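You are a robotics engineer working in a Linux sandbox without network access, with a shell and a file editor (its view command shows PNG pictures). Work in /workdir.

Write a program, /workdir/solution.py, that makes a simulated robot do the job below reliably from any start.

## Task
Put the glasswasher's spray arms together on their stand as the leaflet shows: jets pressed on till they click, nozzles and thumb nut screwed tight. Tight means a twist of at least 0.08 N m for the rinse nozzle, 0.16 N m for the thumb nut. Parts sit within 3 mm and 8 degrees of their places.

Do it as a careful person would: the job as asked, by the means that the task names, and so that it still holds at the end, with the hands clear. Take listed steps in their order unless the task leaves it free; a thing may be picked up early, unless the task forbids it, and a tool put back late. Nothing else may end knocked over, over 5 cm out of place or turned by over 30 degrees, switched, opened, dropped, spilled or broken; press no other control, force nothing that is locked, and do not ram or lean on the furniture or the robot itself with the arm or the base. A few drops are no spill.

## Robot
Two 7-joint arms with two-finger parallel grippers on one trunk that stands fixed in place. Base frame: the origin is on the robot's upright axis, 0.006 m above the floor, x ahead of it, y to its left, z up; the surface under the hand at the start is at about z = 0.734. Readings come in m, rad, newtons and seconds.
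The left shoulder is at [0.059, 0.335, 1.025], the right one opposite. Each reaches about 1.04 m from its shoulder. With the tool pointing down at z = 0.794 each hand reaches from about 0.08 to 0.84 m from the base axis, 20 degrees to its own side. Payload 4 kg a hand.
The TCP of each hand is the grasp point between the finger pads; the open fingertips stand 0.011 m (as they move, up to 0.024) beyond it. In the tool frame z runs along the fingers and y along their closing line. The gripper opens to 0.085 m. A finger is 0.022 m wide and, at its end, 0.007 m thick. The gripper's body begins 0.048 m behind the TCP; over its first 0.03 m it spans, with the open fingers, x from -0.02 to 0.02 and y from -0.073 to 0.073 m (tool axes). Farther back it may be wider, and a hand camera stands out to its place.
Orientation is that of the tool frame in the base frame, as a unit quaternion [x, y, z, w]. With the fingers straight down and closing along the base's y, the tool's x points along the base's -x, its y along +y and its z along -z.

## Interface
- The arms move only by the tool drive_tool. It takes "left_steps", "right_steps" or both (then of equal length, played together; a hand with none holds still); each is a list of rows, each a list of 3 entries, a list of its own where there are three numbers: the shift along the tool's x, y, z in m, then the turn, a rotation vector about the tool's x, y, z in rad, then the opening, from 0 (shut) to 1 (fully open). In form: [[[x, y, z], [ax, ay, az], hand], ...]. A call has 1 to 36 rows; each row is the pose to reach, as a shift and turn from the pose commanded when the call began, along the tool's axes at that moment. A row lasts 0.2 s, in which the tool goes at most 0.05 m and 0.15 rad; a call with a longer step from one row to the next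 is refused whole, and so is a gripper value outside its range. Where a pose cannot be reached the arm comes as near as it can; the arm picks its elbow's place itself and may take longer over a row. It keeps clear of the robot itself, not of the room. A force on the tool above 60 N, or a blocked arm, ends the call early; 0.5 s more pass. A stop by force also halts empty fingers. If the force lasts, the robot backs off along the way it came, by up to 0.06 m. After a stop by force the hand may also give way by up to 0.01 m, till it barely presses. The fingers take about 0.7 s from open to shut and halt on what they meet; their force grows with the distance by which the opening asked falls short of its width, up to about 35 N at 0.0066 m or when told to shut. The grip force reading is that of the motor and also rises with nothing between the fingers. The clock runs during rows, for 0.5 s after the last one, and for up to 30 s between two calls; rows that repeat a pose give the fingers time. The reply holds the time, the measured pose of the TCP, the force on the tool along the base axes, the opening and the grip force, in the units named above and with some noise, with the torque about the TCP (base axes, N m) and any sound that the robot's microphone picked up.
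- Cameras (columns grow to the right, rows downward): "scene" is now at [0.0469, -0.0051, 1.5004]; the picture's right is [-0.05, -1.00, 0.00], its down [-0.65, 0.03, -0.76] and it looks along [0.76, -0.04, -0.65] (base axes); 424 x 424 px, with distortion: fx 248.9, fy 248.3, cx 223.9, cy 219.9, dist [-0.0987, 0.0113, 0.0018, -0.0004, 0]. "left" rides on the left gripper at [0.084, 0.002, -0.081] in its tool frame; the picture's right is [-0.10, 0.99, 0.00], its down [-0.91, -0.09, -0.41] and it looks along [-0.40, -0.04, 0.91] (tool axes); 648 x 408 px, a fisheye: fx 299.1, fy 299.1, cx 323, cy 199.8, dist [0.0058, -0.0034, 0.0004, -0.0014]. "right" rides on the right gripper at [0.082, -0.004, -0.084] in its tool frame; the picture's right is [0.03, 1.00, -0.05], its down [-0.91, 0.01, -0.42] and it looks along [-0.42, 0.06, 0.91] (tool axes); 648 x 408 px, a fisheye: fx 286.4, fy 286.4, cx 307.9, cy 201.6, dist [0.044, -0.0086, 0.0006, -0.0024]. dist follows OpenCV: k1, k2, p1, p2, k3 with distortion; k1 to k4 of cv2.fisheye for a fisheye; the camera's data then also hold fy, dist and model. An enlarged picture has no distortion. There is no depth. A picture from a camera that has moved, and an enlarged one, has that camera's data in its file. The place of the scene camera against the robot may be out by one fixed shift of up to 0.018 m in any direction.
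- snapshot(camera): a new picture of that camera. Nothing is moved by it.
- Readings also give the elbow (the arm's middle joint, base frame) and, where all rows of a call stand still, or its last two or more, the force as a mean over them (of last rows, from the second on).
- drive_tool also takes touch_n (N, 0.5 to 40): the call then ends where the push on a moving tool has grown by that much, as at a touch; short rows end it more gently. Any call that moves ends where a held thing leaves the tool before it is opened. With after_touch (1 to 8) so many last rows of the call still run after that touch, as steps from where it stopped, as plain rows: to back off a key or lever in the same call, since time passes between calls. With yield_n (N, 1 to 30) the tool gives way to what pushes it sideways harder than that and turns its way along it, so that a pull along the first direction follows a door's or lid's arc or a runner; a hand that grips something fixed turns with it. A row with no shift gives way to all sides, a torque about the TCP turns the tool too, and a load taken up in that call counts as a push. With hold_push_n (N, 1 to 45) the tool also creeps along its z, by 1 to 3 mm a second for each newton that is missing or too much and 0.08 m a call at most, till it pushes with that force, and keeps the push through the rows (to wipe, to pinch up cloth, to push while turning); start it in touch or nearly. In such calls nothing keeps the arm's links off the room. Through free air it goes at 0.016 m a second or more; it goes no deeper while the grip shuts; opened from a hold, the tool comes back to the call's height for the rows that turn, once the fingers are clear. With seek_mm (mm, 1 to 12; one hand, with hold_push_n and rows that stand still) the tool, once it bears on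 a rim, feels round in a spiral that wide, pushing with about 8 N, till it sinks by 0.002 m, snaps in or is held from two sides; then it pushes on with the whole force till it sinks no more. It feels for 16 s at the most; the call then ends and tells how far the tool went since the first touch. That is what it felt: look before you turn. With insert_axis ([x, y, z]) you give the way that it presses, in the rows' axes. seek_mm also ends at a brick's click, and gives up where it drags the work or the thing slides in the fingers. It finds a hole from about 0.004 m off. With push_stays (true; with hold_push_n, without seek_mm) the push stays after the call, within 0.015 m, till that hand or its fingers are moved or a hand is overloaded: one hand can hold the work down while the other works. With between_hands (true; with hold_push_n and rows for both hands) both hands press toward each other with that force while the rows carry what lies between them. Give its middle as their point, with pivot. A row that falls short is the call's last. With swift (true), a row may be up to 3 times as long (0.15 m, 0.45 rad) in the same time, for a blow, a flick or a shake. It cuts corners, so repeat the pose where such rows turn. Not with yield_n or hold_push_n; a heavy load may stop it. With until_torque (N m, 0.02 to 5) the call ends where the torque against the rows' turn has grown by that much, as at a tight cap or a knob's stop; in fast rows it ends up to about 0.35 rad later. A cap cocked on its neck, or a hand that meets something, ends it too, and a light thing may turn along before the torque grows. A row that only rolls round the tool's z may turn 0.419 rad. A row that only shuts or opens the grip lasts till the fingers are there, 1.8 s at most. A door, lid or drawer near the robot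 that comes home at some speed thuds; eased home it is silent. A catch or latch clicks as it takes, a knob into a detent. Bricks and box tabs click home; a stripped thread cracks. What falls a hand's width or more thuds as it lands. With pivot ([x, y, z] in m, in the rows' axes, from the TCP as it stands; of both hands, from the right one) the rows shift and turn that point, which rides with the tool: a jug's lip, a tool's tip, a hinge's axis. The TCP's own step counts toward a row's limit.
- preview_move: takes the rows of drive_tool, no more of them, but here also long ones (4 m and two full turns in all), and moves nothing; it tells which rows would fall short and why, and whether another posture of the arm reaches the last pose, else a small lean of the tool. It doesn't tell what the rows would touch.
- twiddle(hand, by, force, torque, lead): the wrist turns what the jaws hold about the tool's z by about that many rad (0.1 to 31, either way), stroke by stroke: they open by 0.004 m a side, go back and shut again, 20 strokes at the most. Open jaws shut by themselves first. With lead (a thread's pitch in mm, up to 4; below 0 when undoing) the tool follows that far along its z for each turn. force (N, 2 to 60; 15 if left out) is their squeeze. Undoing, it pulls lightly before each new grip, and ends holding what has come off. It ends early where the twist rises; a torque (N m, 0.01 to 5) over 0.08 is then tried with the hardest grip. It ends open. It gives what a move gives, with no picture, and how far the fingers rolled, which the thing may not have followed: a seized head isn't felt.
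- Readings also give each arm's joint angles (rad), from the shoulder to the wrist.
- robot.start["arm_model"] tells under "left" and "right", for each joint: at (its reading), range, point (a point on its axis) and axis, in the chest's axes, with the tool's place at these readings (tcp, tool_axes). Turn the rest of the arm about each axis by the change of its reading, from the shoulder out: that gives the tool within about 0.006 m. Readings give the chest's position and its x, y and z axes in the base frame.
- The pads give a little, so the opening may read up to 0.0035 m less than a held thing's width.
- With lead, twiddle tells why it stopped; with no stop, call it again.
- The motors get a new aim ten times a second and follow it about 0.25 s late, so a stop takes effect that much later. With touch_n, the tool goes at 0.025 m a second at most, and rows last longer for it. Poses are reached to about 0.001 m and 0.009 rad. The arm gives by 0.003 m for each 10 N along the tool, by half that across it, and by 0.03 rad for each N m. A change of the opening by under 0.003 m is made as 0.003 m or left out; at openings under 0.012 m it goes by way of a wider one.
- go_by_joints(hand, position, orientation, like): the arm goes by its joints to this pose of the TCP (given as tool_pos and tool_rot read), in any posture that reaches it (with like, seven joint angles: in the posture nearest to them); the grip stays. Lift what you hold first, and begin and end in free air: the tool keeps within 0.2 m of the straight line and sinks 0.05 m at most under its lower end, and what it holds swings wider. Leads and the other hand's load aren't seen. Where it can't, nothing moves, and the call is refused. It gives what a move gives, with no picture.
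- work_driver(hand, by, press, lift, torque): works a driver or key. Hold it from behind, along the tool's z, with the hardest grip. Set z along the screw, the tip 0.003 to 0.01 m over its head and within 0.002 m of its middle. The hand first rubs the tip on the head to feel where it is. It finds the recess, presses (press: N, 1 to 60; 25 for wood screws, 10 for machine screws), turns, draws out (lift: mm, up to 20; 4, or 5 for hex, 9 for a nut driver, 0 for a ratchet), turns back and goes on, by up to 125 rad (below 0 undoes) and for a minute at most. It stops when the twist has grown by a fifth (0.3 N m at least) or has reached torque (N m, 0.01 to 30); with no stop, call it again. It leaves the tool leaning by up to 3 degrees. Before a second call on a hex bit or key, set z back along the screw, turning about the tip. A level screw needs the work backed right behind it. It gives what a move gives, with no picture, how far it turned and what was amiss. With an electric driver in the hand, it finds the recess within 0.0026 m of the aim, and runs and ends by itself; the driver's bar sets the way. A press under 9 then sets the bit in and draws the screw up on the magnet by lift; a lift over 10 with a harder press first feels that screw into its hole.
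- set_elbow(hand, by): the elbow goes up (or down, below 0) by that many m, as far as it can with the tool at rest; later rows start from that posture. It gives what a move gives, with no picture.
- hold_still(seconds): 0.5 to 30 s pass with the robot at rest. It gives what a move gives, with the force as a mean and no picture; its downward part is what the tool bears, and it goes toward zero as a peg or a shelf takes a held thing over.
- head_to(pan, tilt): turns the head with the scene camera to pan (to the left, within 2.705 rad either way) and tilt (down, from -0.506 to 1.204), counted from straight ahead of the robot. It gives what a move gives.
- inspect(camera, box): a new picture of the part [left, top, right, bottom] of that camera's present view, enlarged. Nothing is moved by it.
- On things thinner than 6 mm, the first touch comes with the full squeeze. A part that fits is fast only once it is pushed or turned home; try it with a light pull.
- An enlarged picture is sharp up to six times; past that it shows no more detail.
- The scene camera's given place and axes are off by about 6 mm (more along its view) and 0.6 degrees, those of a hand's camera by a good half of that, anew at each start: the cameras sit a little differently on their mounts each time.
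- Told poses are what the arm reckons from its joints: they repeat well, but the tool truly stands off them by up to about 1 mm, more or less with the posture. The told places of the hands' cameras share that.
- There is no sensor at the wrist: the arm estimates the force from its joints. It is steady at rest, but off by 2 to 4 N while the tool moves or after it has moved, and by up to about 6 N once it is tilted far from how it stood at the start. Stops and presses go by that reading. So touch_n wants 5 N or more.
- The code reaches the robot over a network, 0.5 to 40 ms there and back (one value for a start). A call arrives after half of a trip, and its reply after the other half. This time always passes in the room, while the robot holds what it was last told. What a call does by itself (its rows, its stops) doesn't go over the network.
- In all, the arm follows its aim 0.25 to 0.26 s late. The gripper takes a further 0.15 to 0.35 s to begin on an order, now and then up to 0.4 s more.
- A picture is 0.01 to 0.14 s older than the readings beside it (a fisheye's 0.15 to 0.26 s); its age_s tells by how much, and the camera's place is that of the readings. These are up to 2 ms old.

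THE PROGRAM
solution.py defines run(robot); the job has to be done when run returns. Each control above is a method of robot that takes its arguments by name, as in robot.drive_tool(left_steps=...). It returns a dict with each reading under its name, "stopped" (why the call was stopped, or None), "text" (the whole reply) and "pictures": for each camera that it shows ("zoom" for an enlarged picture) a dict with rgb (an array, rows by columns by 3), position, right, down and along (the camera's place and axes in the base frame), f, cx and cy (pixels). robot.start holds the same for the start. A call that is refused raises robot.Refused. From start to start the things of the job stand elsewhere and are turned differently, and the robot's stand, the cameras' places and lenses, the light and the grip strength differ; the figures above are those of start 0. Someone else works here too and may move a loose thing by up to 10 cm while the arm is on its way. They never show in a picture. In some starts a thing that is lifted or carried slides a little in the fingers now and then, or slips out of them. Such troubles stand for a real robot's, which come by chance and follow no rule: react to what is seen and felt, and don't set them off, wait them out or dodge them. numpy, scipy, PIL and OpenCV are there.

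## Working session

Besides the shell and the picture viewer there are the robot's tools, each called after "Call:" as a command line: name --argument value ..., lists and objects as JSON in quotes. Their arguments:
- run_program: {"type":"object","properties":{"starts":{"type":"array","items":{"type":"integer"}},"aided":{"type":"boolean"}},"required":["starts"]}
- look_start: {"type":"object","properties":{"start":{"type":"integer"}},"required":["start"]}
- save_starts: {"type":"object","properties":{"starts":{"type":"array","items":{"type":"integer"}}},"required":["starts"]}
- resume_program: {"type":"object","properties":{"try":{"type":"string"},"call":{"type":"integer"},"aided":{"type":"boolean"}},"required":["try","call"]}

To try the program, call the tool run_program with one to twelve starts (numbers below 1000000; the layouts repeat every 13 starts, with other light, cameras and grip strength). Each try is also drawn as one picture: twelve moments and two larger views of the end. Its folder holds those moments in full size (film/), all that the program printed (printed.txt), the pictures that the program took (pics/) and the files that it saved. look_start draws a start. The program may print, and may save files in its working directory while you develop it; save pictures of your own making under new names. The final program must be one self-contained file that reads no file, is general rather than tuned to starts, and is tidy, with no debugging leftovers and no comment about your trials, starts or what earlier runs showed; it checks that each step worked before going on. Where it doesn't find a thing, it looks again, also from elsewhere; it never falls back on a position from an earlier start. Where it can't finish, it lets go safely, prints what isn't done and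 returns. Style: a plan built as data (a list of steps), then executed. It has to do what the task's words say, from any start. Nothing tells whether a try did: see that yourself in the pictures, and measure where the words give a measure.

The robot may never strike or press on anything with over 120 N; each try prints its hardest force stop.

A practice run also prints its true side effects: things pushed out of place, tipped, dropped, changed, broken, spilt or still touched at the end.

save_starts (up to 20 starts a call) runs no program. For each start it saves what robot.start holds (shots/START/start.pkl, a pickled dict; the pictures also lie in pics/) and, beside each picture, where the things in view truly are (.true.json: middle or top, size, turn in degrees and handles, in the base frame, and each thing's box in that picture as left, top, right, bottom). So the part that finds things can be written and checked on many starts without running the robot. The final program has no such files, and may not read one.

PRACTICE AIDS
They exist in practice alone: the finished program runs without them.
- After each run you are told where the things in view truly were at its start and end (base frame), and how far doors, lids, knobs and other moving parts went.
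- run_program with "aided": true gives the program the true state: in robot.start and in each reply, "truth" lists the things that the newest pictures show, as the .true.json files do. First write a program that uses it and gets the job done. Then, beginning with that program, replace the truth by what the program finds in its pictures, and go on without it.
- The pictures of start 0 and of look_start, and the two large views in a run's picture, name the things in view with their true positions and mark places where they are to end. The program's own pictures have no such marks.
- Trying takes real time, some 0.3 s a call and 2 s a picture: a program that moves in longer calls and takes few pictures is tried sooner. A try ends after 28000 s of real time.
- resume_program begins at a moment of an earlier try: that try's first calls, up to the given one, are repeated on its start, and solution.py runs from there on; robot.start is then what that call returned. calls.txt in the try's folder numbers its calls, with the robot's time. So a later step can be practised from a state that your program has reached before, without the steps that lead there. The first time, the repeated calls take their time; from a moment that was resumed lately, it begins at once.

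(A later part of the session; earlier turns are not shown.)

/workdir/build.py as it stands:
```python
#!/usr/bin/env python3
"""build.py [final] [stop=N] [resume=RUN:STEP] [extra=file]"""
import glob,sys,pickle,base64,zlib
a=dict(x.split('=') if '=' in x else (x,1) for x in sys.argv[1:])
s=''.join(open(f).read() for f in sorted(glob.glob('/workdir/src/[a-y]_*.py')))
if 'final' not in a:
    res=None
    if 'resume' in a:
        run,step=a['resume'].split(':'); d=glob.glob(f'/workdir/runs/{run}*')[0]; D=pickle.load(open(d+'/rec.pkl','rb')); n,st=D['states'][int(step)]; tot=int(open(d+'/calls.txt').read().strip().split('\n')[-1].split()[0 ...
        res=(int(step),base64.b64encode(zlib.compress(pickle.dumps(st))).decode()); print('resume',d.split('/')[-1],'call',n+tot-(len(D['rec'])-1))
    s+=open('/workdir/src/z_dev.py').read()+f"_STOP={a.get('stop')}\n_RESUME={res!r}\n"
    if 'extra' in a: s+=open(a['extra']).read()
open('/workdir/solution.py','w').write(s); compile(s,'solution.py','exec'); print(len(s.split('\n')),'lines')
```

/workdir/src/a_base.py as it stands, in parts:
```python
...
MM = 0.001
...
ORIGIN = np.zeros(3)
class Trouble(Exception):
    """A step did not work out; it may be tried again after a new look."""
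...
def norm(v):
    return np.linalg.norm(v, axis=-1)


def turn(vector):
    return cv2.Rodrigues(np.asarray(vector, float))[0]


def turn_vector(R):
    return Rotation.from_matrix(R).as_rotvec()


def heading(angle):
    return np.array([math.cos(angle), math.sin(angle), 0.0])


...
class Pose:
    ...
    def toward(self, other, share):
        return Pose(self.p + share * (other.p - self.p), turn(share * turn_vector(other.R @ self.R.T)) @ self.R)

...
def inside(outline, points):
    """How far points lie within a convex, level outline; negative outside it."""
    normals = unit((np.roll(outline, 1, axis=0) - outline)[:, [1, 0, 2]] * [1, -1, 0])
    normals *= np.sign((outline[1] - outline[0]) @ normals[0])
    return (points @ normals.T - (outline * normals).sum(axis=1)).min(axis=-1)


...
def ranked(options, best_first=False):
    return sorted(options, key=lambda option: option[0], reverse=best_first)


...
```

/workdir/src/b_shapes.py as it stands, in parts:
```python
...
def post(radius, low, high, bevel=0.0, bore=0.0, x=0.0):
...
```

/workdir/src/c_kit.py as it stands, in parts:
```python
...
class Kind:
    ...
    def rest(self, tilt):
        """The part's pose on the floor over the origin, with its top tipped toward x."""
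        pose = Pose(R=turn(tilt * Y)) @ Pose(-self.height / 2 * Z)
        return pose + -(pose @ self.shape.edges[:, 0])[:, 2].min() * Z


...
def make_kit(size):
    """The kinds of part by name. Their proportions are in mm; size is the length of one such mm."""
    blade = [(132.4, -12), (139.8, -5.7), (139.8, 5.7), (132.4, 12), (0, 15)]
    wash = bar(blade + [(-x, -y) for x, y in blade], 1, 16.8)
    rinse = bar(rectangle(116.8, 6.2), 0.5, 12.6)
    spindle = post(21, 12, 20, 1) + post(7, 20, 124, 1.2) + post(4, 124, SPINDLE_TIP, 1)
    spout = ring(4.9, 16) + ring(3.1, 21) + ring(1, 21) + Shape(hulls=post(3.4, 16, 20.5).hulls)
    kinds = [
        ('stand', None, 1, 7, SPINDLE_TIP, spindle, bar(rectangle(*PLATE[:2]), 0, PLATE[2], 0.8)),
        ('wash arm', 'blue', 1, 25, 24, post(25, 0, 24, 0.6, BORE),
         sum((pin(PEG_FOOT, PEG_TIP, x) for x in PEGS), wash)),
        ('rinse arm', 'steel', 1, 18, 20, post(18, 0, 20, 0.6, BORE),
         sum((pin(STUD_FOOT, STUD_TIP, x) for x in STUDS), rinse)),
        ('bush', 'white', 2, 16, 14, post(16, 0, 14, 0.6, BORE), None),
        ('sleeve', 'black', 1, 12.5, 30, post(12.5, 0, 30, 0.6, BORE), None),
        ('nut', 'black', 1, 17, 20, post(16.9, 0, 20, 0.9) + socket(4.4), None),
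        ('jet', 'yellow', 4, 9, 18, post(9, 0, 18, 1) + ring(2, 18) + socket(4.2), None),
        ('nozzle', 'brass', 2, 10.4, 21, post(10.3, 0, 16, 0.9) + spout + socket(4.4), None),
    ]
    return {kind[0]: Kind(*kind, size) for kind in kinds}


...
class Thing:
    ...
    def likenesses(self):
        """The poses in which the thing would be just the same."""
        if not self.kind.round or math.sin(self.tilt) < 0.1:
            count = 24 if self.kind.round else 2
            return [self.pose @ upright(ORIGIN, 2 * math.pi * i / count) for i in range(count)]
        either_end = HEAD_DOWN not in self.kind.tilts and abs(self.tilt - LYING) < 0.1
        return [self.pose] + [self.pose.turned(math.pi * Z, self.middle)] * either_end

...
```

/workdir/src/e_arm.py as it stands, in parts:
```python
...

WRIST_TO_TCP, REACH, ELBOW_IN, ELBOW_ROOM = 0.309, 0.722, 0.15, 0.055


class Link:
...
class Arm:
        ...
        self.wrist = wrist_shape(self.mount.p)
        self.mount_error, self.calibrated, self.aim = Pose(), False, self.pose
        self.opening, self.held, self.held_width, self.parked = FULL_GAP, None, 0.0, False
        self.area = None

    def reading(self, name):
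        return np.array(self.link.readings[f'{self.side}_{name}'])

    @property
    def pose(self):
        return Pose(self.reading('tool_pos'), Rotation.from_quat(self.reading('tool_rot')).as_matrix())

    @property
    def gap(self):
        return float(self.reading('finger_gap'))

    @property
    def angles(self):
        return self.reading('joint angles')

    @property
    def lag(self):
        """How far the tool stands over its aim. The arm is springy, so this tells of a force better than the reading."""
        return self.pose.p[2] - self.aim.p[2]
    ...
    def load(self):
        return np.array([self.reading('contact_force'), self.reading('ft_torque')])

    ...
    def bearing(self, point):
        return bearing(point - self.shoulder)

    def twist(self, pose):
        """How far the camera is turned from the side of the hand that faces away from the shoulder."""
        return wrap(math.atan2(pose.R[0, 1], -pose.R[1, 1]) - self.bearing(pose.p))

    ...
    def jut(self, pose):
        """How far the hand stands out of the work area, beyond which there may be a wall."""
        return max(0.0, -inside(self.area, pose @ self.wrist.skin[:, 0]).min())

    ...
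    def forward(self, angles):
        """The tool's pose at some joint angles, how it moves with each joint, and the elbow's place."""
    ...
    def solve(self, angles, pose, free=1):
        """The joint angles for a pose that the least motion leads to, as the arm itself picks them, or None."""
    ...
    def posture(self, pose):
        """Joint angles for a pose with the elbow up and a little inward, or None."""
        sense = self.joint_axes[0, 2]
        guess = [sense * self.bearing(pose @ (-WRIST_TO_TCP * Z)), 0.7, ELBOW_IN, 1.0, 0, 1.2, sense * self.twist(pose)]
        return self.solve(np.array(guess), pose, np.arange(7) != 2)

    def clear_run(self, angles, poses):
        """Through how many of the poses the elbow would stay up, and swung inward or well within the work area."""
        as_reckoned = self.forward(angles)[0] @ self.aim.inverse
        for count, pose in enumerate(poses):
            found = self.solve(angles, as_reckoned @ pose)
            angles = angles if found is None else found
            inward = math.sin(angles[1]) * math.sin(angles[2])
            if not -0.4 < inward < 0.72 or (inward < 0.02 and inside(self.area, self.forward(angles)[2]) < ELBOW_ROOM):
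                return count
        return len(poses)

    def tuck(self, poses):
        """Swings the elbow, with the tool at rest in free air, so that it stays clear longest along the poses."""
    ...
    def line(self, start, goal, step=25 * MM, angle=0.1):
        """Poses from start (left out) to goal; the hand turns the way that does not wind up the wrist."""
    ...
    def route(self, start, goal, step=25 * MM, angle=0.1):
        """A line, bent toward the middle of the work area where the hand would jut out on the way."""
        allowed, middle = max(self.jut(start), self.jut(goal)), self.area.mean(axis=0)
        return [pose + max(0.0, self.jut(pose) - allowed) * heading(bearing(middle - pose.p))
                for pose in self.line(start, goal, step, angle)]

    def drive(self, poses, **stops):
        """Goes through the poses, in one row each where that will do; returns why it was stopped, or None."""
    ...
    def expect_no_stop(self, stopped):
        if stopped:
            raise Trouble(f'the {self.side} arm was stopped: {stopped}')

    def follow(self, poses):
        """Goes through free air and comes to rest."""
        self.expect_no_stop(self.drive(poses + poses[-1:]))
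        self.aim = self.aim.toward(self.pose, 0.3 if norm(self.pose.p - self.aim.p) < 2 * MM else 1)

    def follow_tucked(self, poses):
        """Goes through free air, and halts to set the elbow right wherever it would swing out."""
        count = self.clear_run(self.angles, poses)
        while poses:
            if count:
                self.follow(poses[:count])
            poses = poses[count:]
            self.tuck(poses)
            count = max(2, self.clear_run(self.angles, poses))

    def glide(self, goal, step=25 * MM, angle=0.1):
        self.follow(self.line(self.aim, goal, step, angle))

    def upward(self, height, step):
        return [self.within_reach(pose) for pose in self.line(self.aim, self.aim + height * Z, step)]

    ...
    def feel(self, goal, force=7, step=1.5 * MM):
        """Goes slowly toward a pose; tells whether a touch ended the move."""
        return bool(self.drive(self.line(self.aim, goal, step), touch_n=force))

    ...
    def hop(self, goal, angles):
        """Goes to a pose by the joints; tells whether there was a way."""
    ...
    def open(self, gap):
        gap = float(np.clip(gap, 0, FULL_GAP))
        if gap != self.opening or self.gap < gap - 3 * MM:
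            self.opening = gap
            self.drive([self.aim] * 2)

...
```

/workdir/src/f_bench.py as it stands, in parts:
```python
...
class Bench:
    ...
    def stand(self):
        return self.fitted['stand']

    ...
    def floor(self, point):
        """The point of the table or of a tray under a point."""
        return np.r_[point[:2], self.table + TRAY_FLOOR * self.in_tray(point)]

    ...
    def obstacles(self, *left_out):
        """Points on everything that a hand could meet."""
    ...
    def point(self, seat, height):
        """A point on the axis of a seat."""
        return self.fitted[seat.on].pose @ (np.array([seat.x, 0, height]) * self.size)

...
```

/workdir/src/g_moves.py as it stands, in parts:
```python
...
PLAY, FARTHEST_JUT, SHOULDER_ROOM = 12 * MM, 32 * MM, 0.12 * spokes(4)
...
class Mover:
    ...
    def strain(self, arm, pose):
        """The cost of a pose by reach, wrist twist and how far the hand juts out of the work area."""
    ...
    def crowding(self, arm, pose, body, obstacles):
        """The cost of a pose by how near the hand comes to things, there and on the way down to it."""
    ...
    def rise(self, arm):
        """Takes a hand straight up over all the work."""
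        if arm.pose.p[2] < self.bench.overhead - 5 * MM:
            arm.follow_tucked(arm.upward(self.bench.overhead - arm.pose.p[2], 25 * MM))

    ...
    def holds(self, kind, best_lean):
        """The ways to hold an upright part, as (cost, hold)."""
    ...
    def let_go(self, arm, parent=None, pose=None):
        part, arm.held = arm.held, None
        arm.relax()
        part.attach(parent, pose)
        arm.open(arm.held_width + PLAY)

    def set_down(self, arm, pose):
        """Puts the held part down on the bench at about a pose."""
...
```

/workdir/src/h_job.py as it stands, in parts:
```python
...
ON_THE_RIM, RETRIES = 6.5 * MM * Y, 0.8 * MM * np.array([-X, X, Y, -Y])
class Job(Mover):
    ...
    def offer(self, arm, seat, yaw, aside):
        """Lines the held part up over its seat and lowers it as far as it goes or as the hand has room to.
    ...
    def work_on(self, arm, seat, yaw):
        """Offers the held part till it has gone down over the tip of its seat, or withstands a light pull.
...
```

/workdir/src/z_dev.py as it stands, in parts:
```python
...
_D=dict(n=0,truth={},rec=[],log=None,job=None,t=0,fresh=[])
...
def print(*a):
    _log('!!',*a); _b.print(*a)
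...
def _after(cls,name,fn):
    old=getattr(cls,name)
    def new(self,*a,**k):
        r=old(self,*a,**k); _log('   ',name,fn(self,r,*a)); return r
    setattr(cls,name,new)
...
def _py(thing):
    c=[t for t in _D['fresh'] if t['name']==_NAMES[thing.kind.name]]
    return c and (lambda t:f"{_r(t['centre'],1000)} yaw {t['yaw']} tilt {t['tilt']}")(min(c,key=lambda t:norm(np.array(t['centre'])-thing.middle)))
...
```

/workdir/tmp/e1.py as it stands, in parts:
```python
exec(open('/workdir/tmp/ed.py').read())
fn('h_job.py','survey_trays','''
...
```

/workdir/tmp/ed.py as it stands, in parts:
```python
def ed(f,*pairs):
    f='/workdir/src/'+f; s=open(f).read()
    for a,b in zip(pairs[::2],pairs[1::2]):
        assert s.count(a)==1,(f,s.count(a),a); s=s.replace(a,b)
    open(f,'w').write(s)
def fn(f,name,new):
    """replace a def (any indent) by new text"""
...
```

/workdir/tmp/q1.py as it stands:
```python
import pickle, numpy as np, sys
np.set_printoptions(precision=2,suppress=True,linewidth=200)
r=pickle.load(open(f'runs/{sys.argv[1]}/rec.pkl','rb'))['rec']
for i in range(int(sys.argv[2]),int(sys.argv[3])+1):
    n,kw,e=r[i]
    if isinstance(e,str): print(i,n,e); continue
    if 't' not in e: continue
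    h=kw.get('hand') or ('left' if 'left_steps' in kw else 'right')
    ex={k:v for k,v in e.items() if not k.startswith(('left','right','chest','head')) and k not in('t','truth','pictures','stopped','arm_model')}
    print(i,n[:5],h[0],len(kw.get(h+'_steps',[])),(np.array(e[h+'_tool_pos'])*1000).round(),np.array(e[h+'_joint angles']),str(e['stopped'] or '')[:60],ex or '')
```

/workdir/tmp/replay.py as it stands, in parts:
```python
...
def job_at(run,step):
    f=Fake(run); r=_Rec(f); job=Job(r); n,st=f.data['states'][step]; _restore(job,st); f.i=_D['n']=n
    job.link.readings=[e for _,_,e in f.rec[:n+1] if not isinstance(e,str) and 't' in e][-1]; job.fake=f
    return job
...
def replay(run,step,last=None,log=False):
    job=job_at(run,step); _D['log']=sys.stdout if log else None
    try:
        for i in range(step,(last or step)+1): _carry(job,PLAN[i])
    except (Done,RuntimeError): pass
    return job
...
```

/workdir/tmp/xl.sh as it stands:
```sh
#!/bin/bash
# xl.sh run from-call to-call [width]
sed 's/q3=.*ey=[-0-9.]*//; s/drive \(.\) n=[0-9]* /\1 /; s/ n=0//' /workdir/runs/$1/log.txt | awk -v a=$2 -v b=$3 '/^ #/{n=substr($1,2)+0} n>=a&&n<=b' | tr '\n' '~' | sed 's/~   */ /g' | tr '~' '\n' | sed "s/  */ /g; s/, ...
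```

```bash
cd /workdir && cat > tmp/q3.py <<'E'
import pickle, numpy as np, sys, glob
from scipy.spatial.transform import Rotation as Ro
for d in sorted(sum((glob.glob(f'runs/{p}*') for p in sys.argv[1:]),[])):
    try: r=pickle.load(open(d+'/rec.pkl','rb'))['rec']
    except Exception: continue
    last=r[0][2]; out=[]
    for i,(n,kw,e) in enumerate(r):
        if isinstance(e,str): out.append(f'{i}:REF'); continue
        if 't' not in e: continue
        if n=='drive_tool' and not e['stopped'] and 'hold_push_n' not in kw:
            h='left' if 'left_steps' in kw else 'right'; s=kw[h+'_steps'][-1]; R=Ro.from_quat(last[h+'_tool_rot'])
            dp=np.linalg.norm(last[h+'_tool_pos']+R.apply(s[0])-e[h+'_tool_pos']); da=((R*Ro.from_rotvec(s[1])).inv()*Ro.from_quat(e[h+'_tool_rot'])).magnitude()
            if dp>0.006 or da>0.05: out.append(f'{i}:{dp*1000:.0f}/{da:.2f}')
        last=e
    print(d[5:],len(out),' '.join(out[:12]))
E
python3 tmp/q3.py 033 038; python3 tmp/q1.py 033_start26 118 140
```

```text
033_start14 0 
033_start16 1 545:6/0.00
033_start18 2 418:6/0.01 664:6/0.01
033_start23 0 
033_start25 0 
033_start26 23 6:9/0.21 7:18/0.43 8:26/0.62 9:34/0.81 10:42/1.00 11:50/1.18 12:58/1.38 13:66/1.56 14:74/1.75 15:83/1.94 48:228/2.00 49:228/2.00
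038_start15 0 
038_start17 0 
038_start19 2 181:7/0.01 497:6/0.01
038_start20 3 130:7/0.01 209:15/0.04 479:6/0.01
038_start21 1 137:6/0.01
038_start22 103 93:129/0.34 94:10/0.02 95:37/0.07 96:65/0.12 97:94/0.17 98:124/0.22 99:153/0.27 100:183/0.32 101:205/0.34 104:137/0.34 105:105/0.15 106:104/0.15
038_start24 1 422:7/0.02
038_start25 1 358:6/0.00
118 drive r 7 [747. -71. 925.] [ 0.05  0.81 -0.57  1.4   0.89  0.48 -0.65]  
119 go_by r 0 [747. -70. 926.] [ 0.13  0.77 -0.41  1.4   0.67  0.42 -0.5 ]  
120 drive r 3 [760. -71. 924.] [ 0.12  0.8  -0.42  1.35  0.66  0.44 -0.47]  
122 drive r 6 [720. -70. 919.] [ 0.17  0.72 -0.35  1.51  0.68  0.34 -0.56]  
123 drive r 2 [720. -71. 913.] [ 0.18  0.73 -0.33  1.51  0.69  0.33 -0.57]  
124 drive r 2 [720. -71. 910.] [ 0.18  0.73 -0.32  1.52  0.69  0.32 -0.57]  
125 drive r 36 [720. -71. 856.] [ 0.27  0.8  -0.18  1.56  0.72  0.17 -0.65]  
126 drive r 36 [720. -71. 802.] [ 0.36  0.88 -0.02  1.59  0.71  0.02 -0.7 ]  
127 drive r 12 [720. -71. 784.] [ 0.39  0.91  0.03  1.59  0.69 -0.02 -0.7 ]  
128 drive r 2 [720. -71. 784.] [ 0.39  0.91  0.03  1.59  0.69 -0.02 -0.7 ]  
129 drive r 14 [720. -71. 913.] [ 0.17  0.73 -0.34  1.51  0.7   0.33 -0.58]  
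130 drive r 2 [720. -71. 913.] [ 0.17  0.73 -0.34  1.51  0.7   0.33 -0.58]  
131 drive r 13 [644.  43. 931.] [ 0.55  0.66 -0.14  1.54  0.71  0.38 -0.85]  
133 drive r 2 [644.  43. 953.] [ 0.52  0.63 -0.19  1.51  0.68  0.44 -0.81]  
134 go_by r 0 [ 338. -349. 1034.] [ 0.05 -0.05  0.12  1.95  0.01  1.24  0.  ]  
135 go_by l 0 [693. 364. 954.] [-0.03  0.58  0.13  1.45 -0.3   0.74  0.5 ]  
136 drive l 13 [692. 364. 806.] [-0.1   0.79  0.02  1.61 -0.4   0.36  0.65]  
137 drive l 2 [692. 364. 806.] [-0.1   0.79  0.02  1.61 -0.41  0.36  0.65]  
139 drive l 2 [692. 364. 806.] [-0.1   0.79  0.02  1.61 -0.41  0.36  0.65]  
140 go_by l 0 [692. 364. 806.] [-0.05  0.79  0.11  1.62 -0.55  0.38  0.77]  
```

```bash
cd /workdir && python3 tmp/q1.py 033_start26 0 20; python3 tmp/q1.py 033_start26 46 68 | cut -c1-110; python3 tmp/q1.py 038_start20 207 211; cat runs/033_start26/printed.txt; for d in runs/033_start* runs/038_start*; do echo -n "${d:14} "; python3 tmp/q1.py ${d:5} 2 4 | cut -c1-12 | tr '\n' ' '; echo; done
```

```text
0 start r 0 [ 485. -330. 1007.] [ 0.77  0.48  1.17  1.64 -0.46  1.33 -2.67]  
2 drive r 8 [ 454. -333. 1014.] [ 0.95  0.7   1.68  1.72 -0.7   1.52 -3.02]  
3 drive r 3 [ 445. -335. 1016.] [ 0.93  0.85  1.86  1.74 -0.81  1.67 -3.06]  
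4 drive r 3 [ 436. -336. 1018.] [ 0.85  1.04  2.07  1.76 -0.92  1.89 -3.06]  
5 drive r 3 [ 428. -339. 1019.] [ 0.78  1.16  2.23  1.78 -0.96  2.05 -3.06]  
6 drive r 3 [ 428. -339. 1019.] [ 0.78  1.16  2.22  1.78 -0.96  2.05 -3.06]  
7 drive r 5 [ 427. -340. 1018.] [ 0.78  1.16  2.23  1.79 -0.96  2.05 -3.06]  
8 drive r 6 [ 426. -340. 1018.] [ 0.78  1.16  2.23  1.8  -0.96  2.04 -3.06]  
9 drive r 8 [ 425. -341. 1018.] [ 0.78  1.16  2.23  1.8  -0.96  2.04 -3.06]  
10 drive r 9 [ 423. -342. 1018.] [ 0.78  1.16  2.24  1.8  -0.96  2.04 -3.06]  
11 drive r 10 [ 422. -341. 1017.] [ 0.78  1.16  2.24  1.81 -0.96  2.04 -3.07]  
12 drive r 12 [ 422. -342. 1017.] [ 0.78  1.16  2.24  1.81 -0.96  2.04 -3.06]  
13 drive r 13 [ 420. -344. 1017.] [ 0.77  1.16  2.24  1.81 -0.95  2.04 -3.06]  
14 drive r 14 [ 419. -343. 1017.] [ 0.77  1.17  2.25  1.82 -0.95  2.05 -3.06]  
15 drive r 16 [ 418. -344. 1016.] [ 0.77  1.17  2.25  1.82 -0.95  2.05 -3.06]  
16 go_by l 0 [ 339.  310. 1040.] [ 0.05 -0.05 -0.01  1.93  0.    1.26 -0.  ]  
18 go_by l 0 [ 700.  288. 1036.] [ 0.13  0.64  0.14  1.01 -0.09  1.24  0.05]  
19 drive l 4 [ 700.  288. 1037.] [ 0.13  0.64  0.14  1.02 -0.09  1.24  0.05]  
46 drive l 6 [744. 332. 954.] [ 0.22  1.03  0.21  0.54  0.22  1.56 -1.54]  
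47 go_by l 0 [ 339.  311. 1034.] [ 0.17 -0.05  0.11  1.95  0.    1.24 -0.  ]  
48 drive r 24 [ 418. -345. 1016.] [ 0.77  1.16  2.25  1.83 -0.96  2.05 -3.06]  
49 drive r 32 [ 418. -345. 1016.] [ 0.77  1.16  2.25  1.83 -0.96  2.05 -3.06]  
52 drive r 25 [ 418. -345. 1016.] [ 0.77  1.16  2.25  1.83 -0.96  2.05 -3.06]  
53 drive r 25 [ 418. -346. 1015.] [ 0.76  1.17  2.25  1.83 -0.96  2.05 -3.07]  
55 drive r 25 [ 418. -348. 1014.] [ 0.76  1.17  2.25  1.83 -0.96  2.04 -3.07]  
56 drive r 25 [ 417. -349. 1013.] [ 0.76  1.17  2.25  1.84 -0.96  2.04 -3.06]  
58 drive r 25 [ 417. -349. 1012.] [ 0.76  1.17  2.25  1.85 -0.96  2.04 -3.06]  
59 drive r 19 [ 416. -350. 1011.] [ 0.75  1.18  2.26  1.85 -0.97  2.05 -3.05]  
60 drive r 20 [ 415. -351. 1010.] [ 0.75  1.18  2.26  1.86 -0.96  2.05 -3.06]  
61 drive r 22 [ 415. -352. 1010.] [ 0.75  1.18  2.26  1.86 -0.96  2.05 -3.06]  
62 drive r 23 [ 415. -352. 1009.] [ 0.75  1.18  2.26  1.86 -0.96  2.05 -3.06]  
63 drive r 24 [ 414. -353. 1008.] [ 0.74  1.19  2.26  1.87 -0.96  2.04 -3.06]  
64 drive r 24 [ 562. -415.  887.] [ 0.32  0.93  1.2   1.49 -0.98  1.49 -0.53]  
65 go_by r 0 [ 561. -415.  886.] [ 0.23  0.81  0.95  1.49 -0.82  1.35 -0.64]  
66 drive r 4 [ 561. -415.  836.] [ 0.21  0.88  0.9   1.54 -0.87  1.25 -0.59]  
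68 go_by r 0 [ 543. -350.  886.] [ 0.41  0.55  0.18  1.87  0.69  0.74 -1.9 ]  
207 drive l 12 [761. 324. 825.] [ 0.17  0.89  0.19  1.3   0.    0.57 -0.36]  {'stops so far': 1}
208 drive l 1 [761. 325. 825.] [ 0.17  0.89  0.19  1.3   0.    0.57 -0.36]  {'stops so far': 1}
209 drive l 12 [762. 319. 839.] [ 0.16  0.87  0.17  1.31  0.01  0.56 -0.32]  {'stops so far': 1}
210 drive l 5 [774. 322. 838.] [ 0.14  0.89  0.16  1.26  0.    0.59 -0.32]  {'stops so far': 1}
211 drive l 36 [774. 322. 786.] [ 0.14  0.97  0.16  1.28 -0.    0.5  -0.32]  {'stops so far': 1}
The spray arms are assembled.
14 2 go_by r 0  3 go_by l 0  
16 2 go_by r 0  3 go_by l 0  
18 2 go_by r 0  3 go_by l 0  
23 2 drive r 27 3 go_by l 0  
25 2 drive r 30 3 go_by r 0  4 drive r 2  
26 2 drive r 8  3 drive r 3  4 drive r 3  
15 2 go_by r 0  3 go_by l 0  
17 2 go_by r 0  3 go_by l 0  
19 2 go_by r 0  3 go_by l 0  
20 2 go_by r 0  3 go_by l 0  
21 2 drive r 27 3 go_by l 0  
22 2 drive r 27 3 go_by l 0  
24 2 go_by r 0  3 go_by l 0  
25 2 drive r 30 3 go_by r 0  4 drive r 2  
```

```bash
cd /workdir && cat tmp/ed.py && cat > tmp/e40.py <<'E'
exec(open('/workdir/tmp/ed.py').read())
fn('e_arm','clear_run','''    def clear_run(self, angles, poses):
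        """Through how many of the poses the wrist would keep off its stops, and the elbow up and clear of any wall."""
        as_reckoned = self.forward(angles)[0] @ self.aim.inverse
        for count, pose in enumerate(poses):
            found = self.solve(angles, as_reckoned @ pose)
            angles = angles if found is None else found
            inward = math.sin(angles[1]) * math.sin(angles[2])
            swung_out = inward < 0.02 and inside(self.area, self.forward(angles)[2]) < ELBOW_ROOM
            if swung_out or not -0.4 < inward < 0.72 or (abs(angles[2::2]) > ROLL_LIMITS).any():
                return count
        return len(poses)
''')
fn('e_arm','follow','''    def follow(self, poses):
        """Goes through free air and comes to rest."""
        self.expect_no_stop(self.drive(poses + poses[-1:]))
        miss = self.aim.inverse @ self.pose
        if norm(miss.p) > 15 * MM or norm(turn_vector(miss.R)) > 0.1:
            self.drive([self.pose])
            raise Trouble(f'the {self.side} hand has fallen short of its aim')
        self.aim = self.aim.toward(self.pose, 0.3 if norm(miss.p) < 2 * MM else 1)
''')
fn('e_arm','follow_tucked','''    def follow_tucked(self, poses):
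        """Goes through free air, and halts to set the elbow or the wrist right wherever that is called for."""
        count = self.clear_run(self.angles, poses)
        while poses:
            if count:
                self.follow(poses[:count])
            poses = poses[count:]
            if poses and abs(self.angles[4::2]).max() > 2.5 and self.wound:
                self.unwind()
            self.tuck(poses)
            count = max(2, self.clear_run(self.angles, poses))
''')
fn('e_arm','jump','''    def swing_out(self, way):
        """How much farther than at its ends the hand would jut out on a way through some joint angles."""
        steps = np.vstack([np.linspace(one, other, 9) for one, other in zip([self.angles] + way, way)])
        juts = [self.jut(self.forward(angles)[0]) for angles in steps]
        return max(juts) - max(juts[0], juts[-1])

    def leap(self, goal, allowed):
        """Goes by the joints to a pose unless the hand would swing out too far; tells whether it did.

        Where the wrist straightens on the way, the arm may be drawn in meanwhile.
        """
        angles = self.posture(goal)
        if angles is None:
            return False
        halfway = (self.angles + angles) / 2
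        halfway[1:4] = DRAWN_IN
        swing = self.swing_out([angles])
        if abs(halfway[5]) < 0.6 and self.swing_out([halfway, angles]) < min(swing - 8 * MM, allowed):
            return self.hop(self.forward(halfway)[0], halfway) and self.hop(goal, angles)
        return swing < allowed and self.hop(goal, angles)

    def jump(self, goal):
        """Goes to a pose high over the work."""
        if not self.leap(goal, math.inf if self.wound else 8 * MM):
            self.follow_tucked(self.route(self.aim, goal))

    def unwind(self):
        """Goes up to the shoulder's height, sets the wrist right there and comes back."""
        here = self.aim
        self.drive(self.upward(max(0.0, self.shoulder[2] - here.p[2]), 25 * MM))
        self.leap(self.aim, math.inf)
        self.glide(here)
''')
ed('e_arm','''    @property
    def camera(self):''','''    @property
    def wound(self):
        """Whether the wrist has flipped over or gone round, so that it has little room to turn."""
        angles = self.posture(self.aim)
        return angles is None or abs(angles - self.angles)[6] > 2

    @property
    def camera(self):''',
'''ELBOW_ROOM = 0.309, 0.722, 0.15, 0.055
''','''ELBOW_ROOM = 0.309, 0.722, 0.15, 0.055
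ROLL_LIMITS, DRAWN_IN = (1.5, 2.9, 2.9), (-0.2, ELBOW_IN, 2.35)
''')
ed('c_kit','post(16.9, 0, 20, 0.9)','post(16.7, 0, 20, 0.7)')
E
python3 tmp/e40.py
```

```text
def ed(f,*pairs):
    f='/workdir/src/'+f; s=open(f).read()
    for a,b in zip(pairs[::2],pairs[1::2]):
        assert s.count(a)==1,(f,s.count(a),a); s=s.replace(a,b)
    open(f,'w').write(s)
def fn(f,name,new):
    """replace a def (any indent) by new text"""
    import re
    f='/workdir/src/'+f; L=open(f).read().split('\n')
    i=[k for k,l in enumerate(L) if re.match(r'\s*def '+name+r'\(',l)]; assert len(i)==1,(name,i); i=i[0]
    ind=len(L[i])-len(L[i].lstrip()); j=i+1
    while j<len(L) and (not L[j].strip() or len(L[j])-len(L[j].lstrip())>ind): j+=1
    while not L[j-1].strip(): j-=1
    L[i:j]=new.strip('\n').split('\n') if new.strip() else []
    if not new.strip():
        while i<len(L) and not L[i].strip() and not L[i-1].strip() and (ind or not L[i-2].strip()): del L[i]
    open(f,'w').write('\n'.join(L))Traceback (most recent call last):
  File "/workdir/tmp/e40.py", line 2, in <module>
    fn('e_arm','clear_run','''    def clear_run(self, angles, poses):
    ~~^^^^^^^^^^^^^^^^^^^^^^^^^^^^^^^^^^^^^^^^^^^^^^^^^^^^^^^^^^^^^^^
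            """Through how many of the poses the wrist would keep off its stops, and the elbow up and clear of any wall."""
            ^^^^^^^^^^^^^^^^^^^^^^^^^^^^^^^^^^^^^^^^^^^^^^^^^^^^^^^^^^^^^^^^^^^^^^^^^^^^^^^^^^^^^^^^^^^^^^^^^^^^^^^^^^^^^^^
    ...<8 lines>...
            return len(poses)
            ^^^^^^^^^^^^^^^^^
    ''')
    ^^^^
  File "<string>", line 9, in fn
FileNotFoundError: [Errno 2] No such file or directory: '/workdir/src/e_arm'
```

```bash
cd /workdir && sed -i "s|f='/workdir/src/'+f;|f='/workdir/src/'+f.removesuffix('.py')+'.py';|" tmp/ed.py && python3 - <<'E'
s=open('/workdir/tmp/e40.py').read()
a=s.index("fn('e_arm','follow',"); b=s.index("fn('e_arm','follow_tucked'")
s=s[:a]+s[b:]
s+='''
ed('e_arm',"""            self.aim = self.pose if stopped else batch[-1]
""","""            miss = batch[-1].inverse @ self.pose
            if not stopped and (norm(miss.p) > 30 * MM or norm(turn_vector(miss.R)) > 0.15):
                stopped = 'the hand has fallen short of its aim'
            self.aim = self.pose if stopped else batch[-1]
""","""    def relax(self):""","""    def held_from(self, way):
        \\"\\"\\"Tries a small step and takes it back; tells whether something holds the hand from going that way.\\"\\"\\"
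        aim, start = self.aim, self.pose
        self.drive([aim + step * MM * way for step in (2, 4, 6, 6)])
        moved = (self.pose.p - start.p) @ way
        self.drive([aim + step * MM * way for step in (3, 0)])
        return moved < 3.3 * MM

    def relax(self):""")
fn('h_job','work_on',"""    def work_on(self, arm, seat, yaw):
        \\"\\"\\"Offers the held part till it has gone down over the tip of its seat.

        A threaded part goes on by too little to tell by its height; it is on if it cannot be moved sideways or up.
        \\"\\"\\"
        bench, part = self.bench, arm.held
        for aside in AIMS:
            over, tip = self.offer(arm, seat, yaw, aside)
            depth, down = (tip - part.pose.p[2]) / bench.size, arm.pose
            inward = heading(bearing(bench.stand.pose.p - bench.point(seat, 0)) if seat.x else bench.stand.pose.yaw)
            if seat.engaged < depth < seat.tip - seat.z + 3:
                if not seat.thread:
                    return
                arm.drive([down + 0.5 * MM * Z])
                if arm.held_from(inward):
                    return
            arm.drive(arm.line(arm.aim, over, 4 * MM))
            if arm.lag < -3.5 * MM or arm.held_from(inward):
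                arm.drive(arm.line(arm.aim, down, 4 * MM))
                return
        raise Trouble(f'the {seat.kind} does not go on')
""")
ed('h_job','ON_THE_RIM, RETRIES = 6.5 * MM * Y, 0.8 * MM * np.array([-X, X, Y, -Y])','AIMS = 0.8 * MM * np.array([ORIGIN, -X, X, Y, -Y, -2 * X])')
ed('i_plan','STUD_TIP, 2.5,','STUD_TIP, -2,','SPINDLE_TIP, 2.2,','SPINDLE_TIP, -2,')
fn('h_job','free_hands',"""    def put_back(self, arm):
        \\"\\"\\"Puts the held part down where it came from or, if that has failed, on whatever is under it.\\"\\"\\"
        part = arm.held
        place, part.came_from = part.came_from, None
        if place:
            self.set_down(arm, place)
        else:
            arm.feel(arm.aim + (self.bench.floor(part.pose.p) - part.pose.p), 6, 4 * MM)
            self.let_go(arm)

    def free_hands(self):
        \\"\\"\\"Puts back what a hand holds, and takes it up over the work.\\"\\"\\"
        for arm in self.arms:
            part = arm.held
            if not arm.empty:
                self.put_back(arm)
            if part in self.bench.loose:
                self.bench.loose.remove(part)
            arm.held = None
            arm.open(max(arm.opening, arm.gap + PLAY / 2))
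            self.rise(arm)
""")
ed('z_dev',"_after(Job,'press',","""def _hf(s,r,way):
    a,b=[np.array(e[s.side+'_tool_pos']) for _,_,e in _D['rec'][-3:-1]]; return f'{r} {(b-a)@way*1000:.1f} {_py(s.held)}'
_after(Arm,'held_from',_hf)
_after(Arm,'unwind',lambda s,r:s.angles)
_after(Job,'press',""")
'''
exec(s)
E
./build.py resume=038_start22:5 stop=6
```

```text
resume 038_start22 call 82
2354 lines
```

```bash
cd /workdir && python3 - <<'E'
exec(open('/workdir/tmp/ed.py').read())
ed('h_job',"if seat.engaged < depth < seat.tip - seat.z + 3:","if seat.engaged < depth < (seat.tip - seat.z + 1 if seat.x else math.inf):")
E
./build.py resume=038_start22:5 stop=7
```

```text
resume 038_start22 call 82
2354 lines
```

Call:
resume_program --try "038_start22" --call 82 --aided true

```text
start 22: the program ran to its end; ended at 270 s after 59 calls; force stops 0; side effects: none; picture: runs/039_start22/film.png
truly, at the start (base frame, m): spindle stand middle [0.568, -0.441, 0.808], turned -153.0 degrees; bearing bush middle [0.308, -0.529, 0.75], turned -92.0 degrees; wash arm middle [0.836, -0.176, 0.757], turned 126.0 degrees; spacer sleeve middle [0.421, -0.673, 0.758], turned 140.0 degrees; rinse arm middle [0.277, -0.725, 0.754], turned 141.0 degrees; bearing bush middle [0.248, -0.599, 0.75], turned 55.0 degrees; wash jet middle [0.835, -0.283, 0.752], turned -44.0 degrees; wash jet middle [0.761, -0.234, 0.752], turned -30.0 degrees; wash jet middle [0.759, -0.307, 0.752], turned 161.0 degrees; rinse nozzle middle [0.347, -0.596, 0.754], turned -46.0 degrees; rinse nozzle middle [0.338, -0.653, 0.754], turned 2.0 degrees; thumb nut middle [0.373, -0.692, 0.753], turned 158.0 degrees; parts tray middle [0.334, -0.679, 0.746], turned -131.0 degrees
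truly, at the end (base frame, m): spindle stand middle [0.568, -0.441, 0.808], turned -153.0 degrees; bearing bush middle [0.308, -0.529, 0.75], turned -92.0 degrees; wash arm middle [0.568, -0.441, 0.788], turned -153.0 degrees; wash jet middle [0.835, -0.283, 0.752], turned -44.0 degrees; wash jet middle [0.761, -0.234, 0.752], turned -30.0 degrees; wash jet middle [0.676, -0.386, 0.803], turned -70.0 degrees; wash jet middle [0.76, -0.307, 0.752], turned 161.0 degrees; parts tray middle [0.798, -0.225, 0.746], turned -135.0 degrees; glasswasher arm set leaflet middle [0.653, -0.775, 0.872], turned -134.0 degrees; teal t-shirt middle [1.036, -0.631, 0.783], its own corners (two of the hem, then the upper outer ends) [[0.959, -0.575, 0.744], [1.057, -0.623, 0.741], [0.891, -0.675, 0.751], [1.024, -0.54, 0.74]], the middle of its top edge [1.098, -0.729, 0.743], 12% lying open
```

```bash
cd /workdir; python3 tmp/q1.py 039_start22 0 30 | cut -c1-90; tmp/xl.sh 038_start21 255 330 150 | grep -v "^ #[0-9]* \(r\|go_by\) .*gap=[0-9.]* *$" | cut -c1-140 | head -40
```

```text
0 start r 0 [ 447. -520.  929.] [-0.92  0.38 -0.02  2.08  2.18 -0.82 -1.02]  {'3.19 times;
3 drive r 3 [ 446. -520.  959.] [-0.9   0.31  0.01  2.04  2.24 -0.89 -1.12]  
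4 go_by r 0 [ 423. -558. 1084.] [-0.27 -0.2   0.11  2.35  1.38  0.26 -1.22]  
5 go_by r 0 [ 822. -171.  959.] [ 0.46  1.18  0.12  0.33  0.53  1.43 -1.29]  
6 drive r 14 [ 831. -167.  806.] [ 0.47  1.32  0.15  0.5   0.53  1.18 -1.47]  
7 drive r 2 [ 831. -167.  806.] [ 0.47  1.32  0.15  0.5   0.53  1.18 -1.47]  
9 drive r 3 [ 831. -169.  802.] [ 0.47  1.32  0.15  0.51  0.53  1.16 -1.48]  
10 drive r 12 [ 831. -169.  769.] [ 0.47  1.38  0.16  0.49  0.53  1.15 -1.49]  
11 drive r 2 [ 831. -169.  768.] [ 0.47  1.38  0.16  0.49  0.53  1.14 -1.49]  
12 drive r 4 [ 831. -168.  788.] [ 0.47  1.35  0.16  0.48  0.52  1.17 -1.47]  
13 drive r 33 [ 503. -443.  921.] [-0.32  0.4   0.42  2.1   1.95 -0.85 -0.98]  
15 drive r 9 [ 564. -503.  921.] [-0.38  0.56  0.44  1.8   2.03 -1.   -1.09]  
17 drive r 8 [ 563. -443.  914.] [-0.27  0.51  0.4   1.93  1.97 -0.87 -1.08]  
18 drive r 2 [ 562. -443.  908.] [-0.28  0.52  0.4   1.94  1.95 -0.87 -1.06]  
19 drive r 2 [ 562. -443.  905.] [-0.28  0.53  0.39  1.94  1.94 -0.86 -1.06]  
20 drive r 36 [ 563. -444.  852.] [-0.32  0.64  0.34  1.98  1.78 -0.81 -0.86]  
21 drive r 35 [ 563. -443.  800.] [-0.36  0.75  0.29  2.    1.63 -0.77 -0.67]  
22 drive r 2 [ 563. -443.  800.] [-0.36  0.75  0.29  2.    1.63 -0.77 -0.67]  
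23 drive r 13 [ 562. -443.  910.] [-0.27  0.52  0.41  1.94  1.95 -0.87 -1.07]  
24 drive r 2 [ 562. -443.  910.] [-0.27  0.52  0.41  1.94  1.95 -0.87 -1.07]  
25 drive r 12 [ 525. -557.  928.] [-0.5   0.57  0.48  1.77  2.08 -1.11 -1.02]  
27 drive r 3 [ 525. -557.  959.] [-0.48  0.52  0.5   1.73  2.13 -1.15 -1.1 ]  
28 go_by r 0 [ 472. -474. 1088.] [-0.17 -0.2   0.14  2.35  1.04  0.04 -0.6 ]  
29 go_by r 0 [ 711. -268.  958.] [ 0.16  0.79  0.13  0.97 -0.09  1.24 -0.05]  
30 drive r 14 [ 711. -268.  803.] [ 0.15  0.94  0.11  1.18 -0.1   0.87 -0.04]  
 #255 inspect [231,182,417,368] [0.82 0.82 0.76 0.74] check_held 0.80 d[-0.2 -0.2 0.8] r[0.0 -0.0 0.0] sleeve err[-1.1 0.6 -0.4] tilt 0.1/0 
 #259 r [625.4 -455.5 858.9] F=[-3 -3 1] gap=23.2 {touch_n: 7} 
 #260 r [625.3 -455.4 833.4] F=[-2 -4 0] gap=23.2 {touch_n: 7} offer sleeve aside [0.0 0.0 0.0] depth 75.3 foot 805.9 lag 0.4 [632.0 -457.0 
 #265 inspect [232,108,532,408] [0.50 0.40] [0.64 0.64 0.61] track [630.4 -457.1 749.3] 58.9 stand err[-1.6 0.9 0.1] yaw -0.1 tilt 0.0/0; re
== 11 put on the rinse arm call 265,t 466,cpu 29,wall 601 choose_grasp none
!! put on the rinse arm: no hand can get at the part
 #268 inspect [196,0,500,304] [0.55 0.52] [0.62 0.62 0.62] track [631.5 -457.3 749.2] 59.5 stand err[-0.5 0.7 -0.0] yaw 0.5 tilt 0.0/0; rel 
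 #271 snapshot outline_tray [376 -668 764] [312 266]
 #272 inspect [192,0,500,308] candidates steel r=18 0.46 0.13 0.10 0.03 candidates white r=16 0.70 0.27 0.15 0.08 0.01 candidates black r=17
 #273 inspect [306,156,414,264] identify 0.70 nut err[-0.4 0.2 -0.6] tilt 0.0/0 [281 -606 762] | nut.0:.70 nut3.1:.35
 #274 inspect [254,156,362,264] identify 0.78 bush err[0.1 0.1 0.0] tilt 0.0/0 [326 -554 760] | bus.0:.78 [0.55 0.55 0.54 0.54 0.54] make_ou
 #275 inspect [287,274,395,382] identify 0.04 nozzle err[-519.3 -206.8 -3.5] tilt 146.1/0 [161 -461 759] | noz.0:.02 noz3.1:.02 noz.5:.03 no
 #278 snapshot outline_tray [782 -209 764] [311 266]
 #279 inspect [195,0,495,300] candidates brass r=10 0.73 0.68 0.23 0.05 0.00
 #280 inspect [306,153,414,261] identify 0.73 nozzle err[-0.1 -0.1 0.6] tilt 0.0/0 [680 -254 764] | noz.0:.73 noz3.1:.41
 #281 inspect [255,86,363,194] identify 0.75 nozzle err[0.7 -0.2 0.7] tilt 0.0/0 [749 -170 764] | noz.0:.75 noz3.1:.41 choose_grasp none
!! put on the rinse arm: no hand can get at the part
 #284 inspect [194,0,500,306] [0.58 0.58] [0.60 0.60 0.60] track [631.5 -457.7 749.1] 60.1 stand err[-0.5 0.3 -0.1] yaw 1.1 tilt 0.0/0; rel 
 #287 snapshot outline_tray [376 -668 764] [312 265]
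 #288 inspect [192,0,500,308] candidates steel r=18 0.46 0.12 0.10 0.03 candidates white r=16 0.70 0.28 0.04 0.02 0.00 candidates black r=17
 #289 inspect [306,156,414,264] identify 0.68 nut err[-0.3 0.3 -0.7] tilt 0.0/0 [281 -606 762] | nut.0:.68 nut3.1:.32
 #290 inspect [253,156,361,264] identify 0.78 bush err[0.0 0.2 0.1] tilt 0.0/0 [326 -554 760] | bus.0:.78 [0.54 0.54 0.54 0.53 0.53] make_ou
 #293 snapshot outline_tray [782 -209 764] [311 266]
 #294 inspect [195,0,495,300] candidates brass r=10 0.74 0.69 0.22 0.06 0.00
 #295 inspect [307,154,415,262] identify 0.72 nozzle err[-0.2 -0.2 0.7] tilt 0.0/0 [680 -254 764] | noz.0:.72 noz3.1:.43
 #296 inspect [256,86,364,194] identify 0.74 nozzle err[0.6 -0.3 0.8] tilt 0.0/0 [749 -170 764] | noz.0:.74 noz3.1:.41 choose_grasp 6.1 righ
 #300 inspect [236,92,444,300] [0.78 0.78] check_loose rinse arm err[-1.2 0.5 -0.5] yaw 0.1 tilt 0.0/0
 #302 r [316.7 -723.2 778.6] F=[-1 -1 1] gap=47.2 {touch_n: 8} 
 #306 inspect [192,0,570,378] [0.55 0.55 0.54 0.51] check_held 0.54 d[0.1 0.1 0.3] r[-0.1 -0.1 0.1] rinse arm err[-0.9 0.4 -0.4] yaw -0.5 ti
 #308 inspect [248,122,440,314] [0.85 0.85 0.85 0.85] check_held 0.85 d[-0.5 -0.0 -0.2] r[0.0 0.3 -0.8] rinse arm err[-0.9 0.1 -0.1] yaw -0.
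 #312 r [631.1 -457.8 868.5] F=[-0 -0 -2] gap=33.3 {touch_n: 7} stopped in row 31 right hand: the force on the tool changed by as much as wa
 #315 r [630.9 -458.0 864.3] F=[-3 -0 -0] gap=33.3 offer rinse arm aside [0.0 0.0 0.0] depth 45.0 foot 838.2 lag 1.1 [632.0 -458.0 850.0] ya
 #320 inspect [164,0,516,352] [0.51 0.50] [0.58 0.58 0.58] [0.37 0.36 0.29] track [631.4 -457.7 749.2] 58.1 stand err[-0.6 0.3 0.0] yaw -0.9
== 12 put on nozzle 1 call 320,t 549,cpu 40,wall 734 choose_grasp 9.7 right lean 0.54->0.54 at [-8 0 29] twist 0.67->-0.30 stretch 0.504->0.
 #325 inspect [276,182,390,296] [0.81 0.16] check_loose nozzle err[-1.0 -0.0 1.1] tilt 0.0/0
 #327 r [673.7 -260.3 783.3] F=[-0 -2 0] gap=32.8 {touch_n: 8} 
```

```bash
cd /workdir && grep "choose_grasp" runs/038_start21/log.txt | sed -n 8,11p; cat > tmp/p8.py <<'E'
exec(open('/workdir/tmp/replay.py').read())
job=job_at('038_start21',11); b=job.bench; arm=job.arms[0]
parts=[p for p in b.loose if p.kind.name=='rinse arm']; print([(p.kind.name,p.pose.p,p.tilt) for p in b.loose])
part=parts[0]; obs=b.obstacles(part)
for c,h in ranked(job.holds(part.kind,0.15))[:12]:
    body=arm.body(h.width+PLAY)
    print(f'{c:.1f}',h.pose.p,[(round(arm.twist(p@h.pose),2),round(arm.jut(p@h.pose),3),round(job.strain(arm,p@h.pose),1),round(job.crowding(arm,p@h.pose,body,obs),1)) for p in part.likenesses()])
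print(b.table,part.pose.p,part.tilt,b.trays)
E
python3 tmp/p8.py | sed 's/np.float64//g'
```

```text
    choose_grasp 6.2 right lean -0.00->0.00 at [0 0 27] twist 0.13->0.11 stretch 0.404->0.617 tilt 0.0->0.0
    choose_grasp 8.8 right lean 0.15->0.15 at [-2 0 29] twist 0.22->0.38 stretch 0.676->0.573 tilt 0.0->0.0
    choose_grasp 9.3 right lean 0.30->0.30 at [-5 0 29] twist 0.45->0.64 stretch 0.663->0.542 tilt 0.0->0.0
    choose_grasp 8.6 right lean 0.15->0.15 at [-2 0 29] twist 0.22->0.32 stretch 0.676->0.532 tilt 0.0->0.0
[('bush', array([ 0.3259, -0.5541,  0.7531]), 0.0), ('nut', array([ 0.2806, -0.6059,  0.7523]), 0.0), ('rinse arm', array([ 0.3173, -0.7262,  0.7516]), 0.09961487290409522), ('nozzle', array([ 0.7486, -0.1702,  0.7534]), 0.0), ('nozzle', array([ 0.6797, -0.2541,  0.7532]), 0.0)]
0.0 [-0.0022  0.      0.0273] [(-2.46, 0.0, inf, inf), (0.69, (0.0), (0.3), inf)]
0.2 [0.     0.     0.0259] [(-2.46, (0.001), inf, inf), (0.68, 0.0, 0.3, inf)]
0.2 [-0.0044  0.      0.0281] [(-2.46, 0.0, inf, inf), (0.69, (0.009), (0.4), inf)]
0.8 [-0.0061  0.      0.0284] [(-2.47, (0.004), inf, inf), (0.69, (0.035), inf, inf)]
1.7 [-0.0076  0.      0.0283] [(-2.47, (0.039), inf, inf), (0.69, (0.06), inf, inf)]
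2.5 [-0.0022  0.0002  0.0273] [(-2.56, 0.0, inf, inf), (0.59, 0.0, 0.2, inf)]
2.5 [-0.0022 -0.0002  0.0273] [(-2.36, 0.0, inf, inf), (0.79, (0.005), (0.4), inf)]
2.8 [0.     0.     0.0259] [(-2.56, 0.0, inf, inf), (0.58, 0.0, 0.2, inf)]
2.8 [0.     0.     0.0259] [(-2.36, (0.007), inf, inf), (0.78, 0.0, 0.4, inf)]
2.8 [-0.0044  0.0004  0.0281] [(-2.56, 0.0, inf, inf), (0.59, (0.0), (0.2), inf)]
2.8 [-0.0044 -0.0004  0.0281] [(-2.36, 0.0, inf, inf), (0.79, (0.021), (0.9), inf)]
2.9 [-0.0091  0.      0.0278] [(-2.47, (0.071), inf, inf), (0.7, (0.083), inf, inf)]
0.7491722246456448 [ 0.3173 -0.7262  0.7516] 0.09961487290409522 [array([[ 0.4292, -0.866 ,  0.7642],
       [ 0.1724, -0.6882,  0.7642],
       [ 0.3235, -0.47  ,  0.7642],
       [ 0.5803, -0.6478,  0.7642]]), array([[ 0.8096, -0.4118,  0.7642],
       [ 0.5776, -0.2042,  0.7642],
       [ 0.755 , -0.0059,  0.7642],
       [ 0.987 , -0.2135,  0.7642]])]
```

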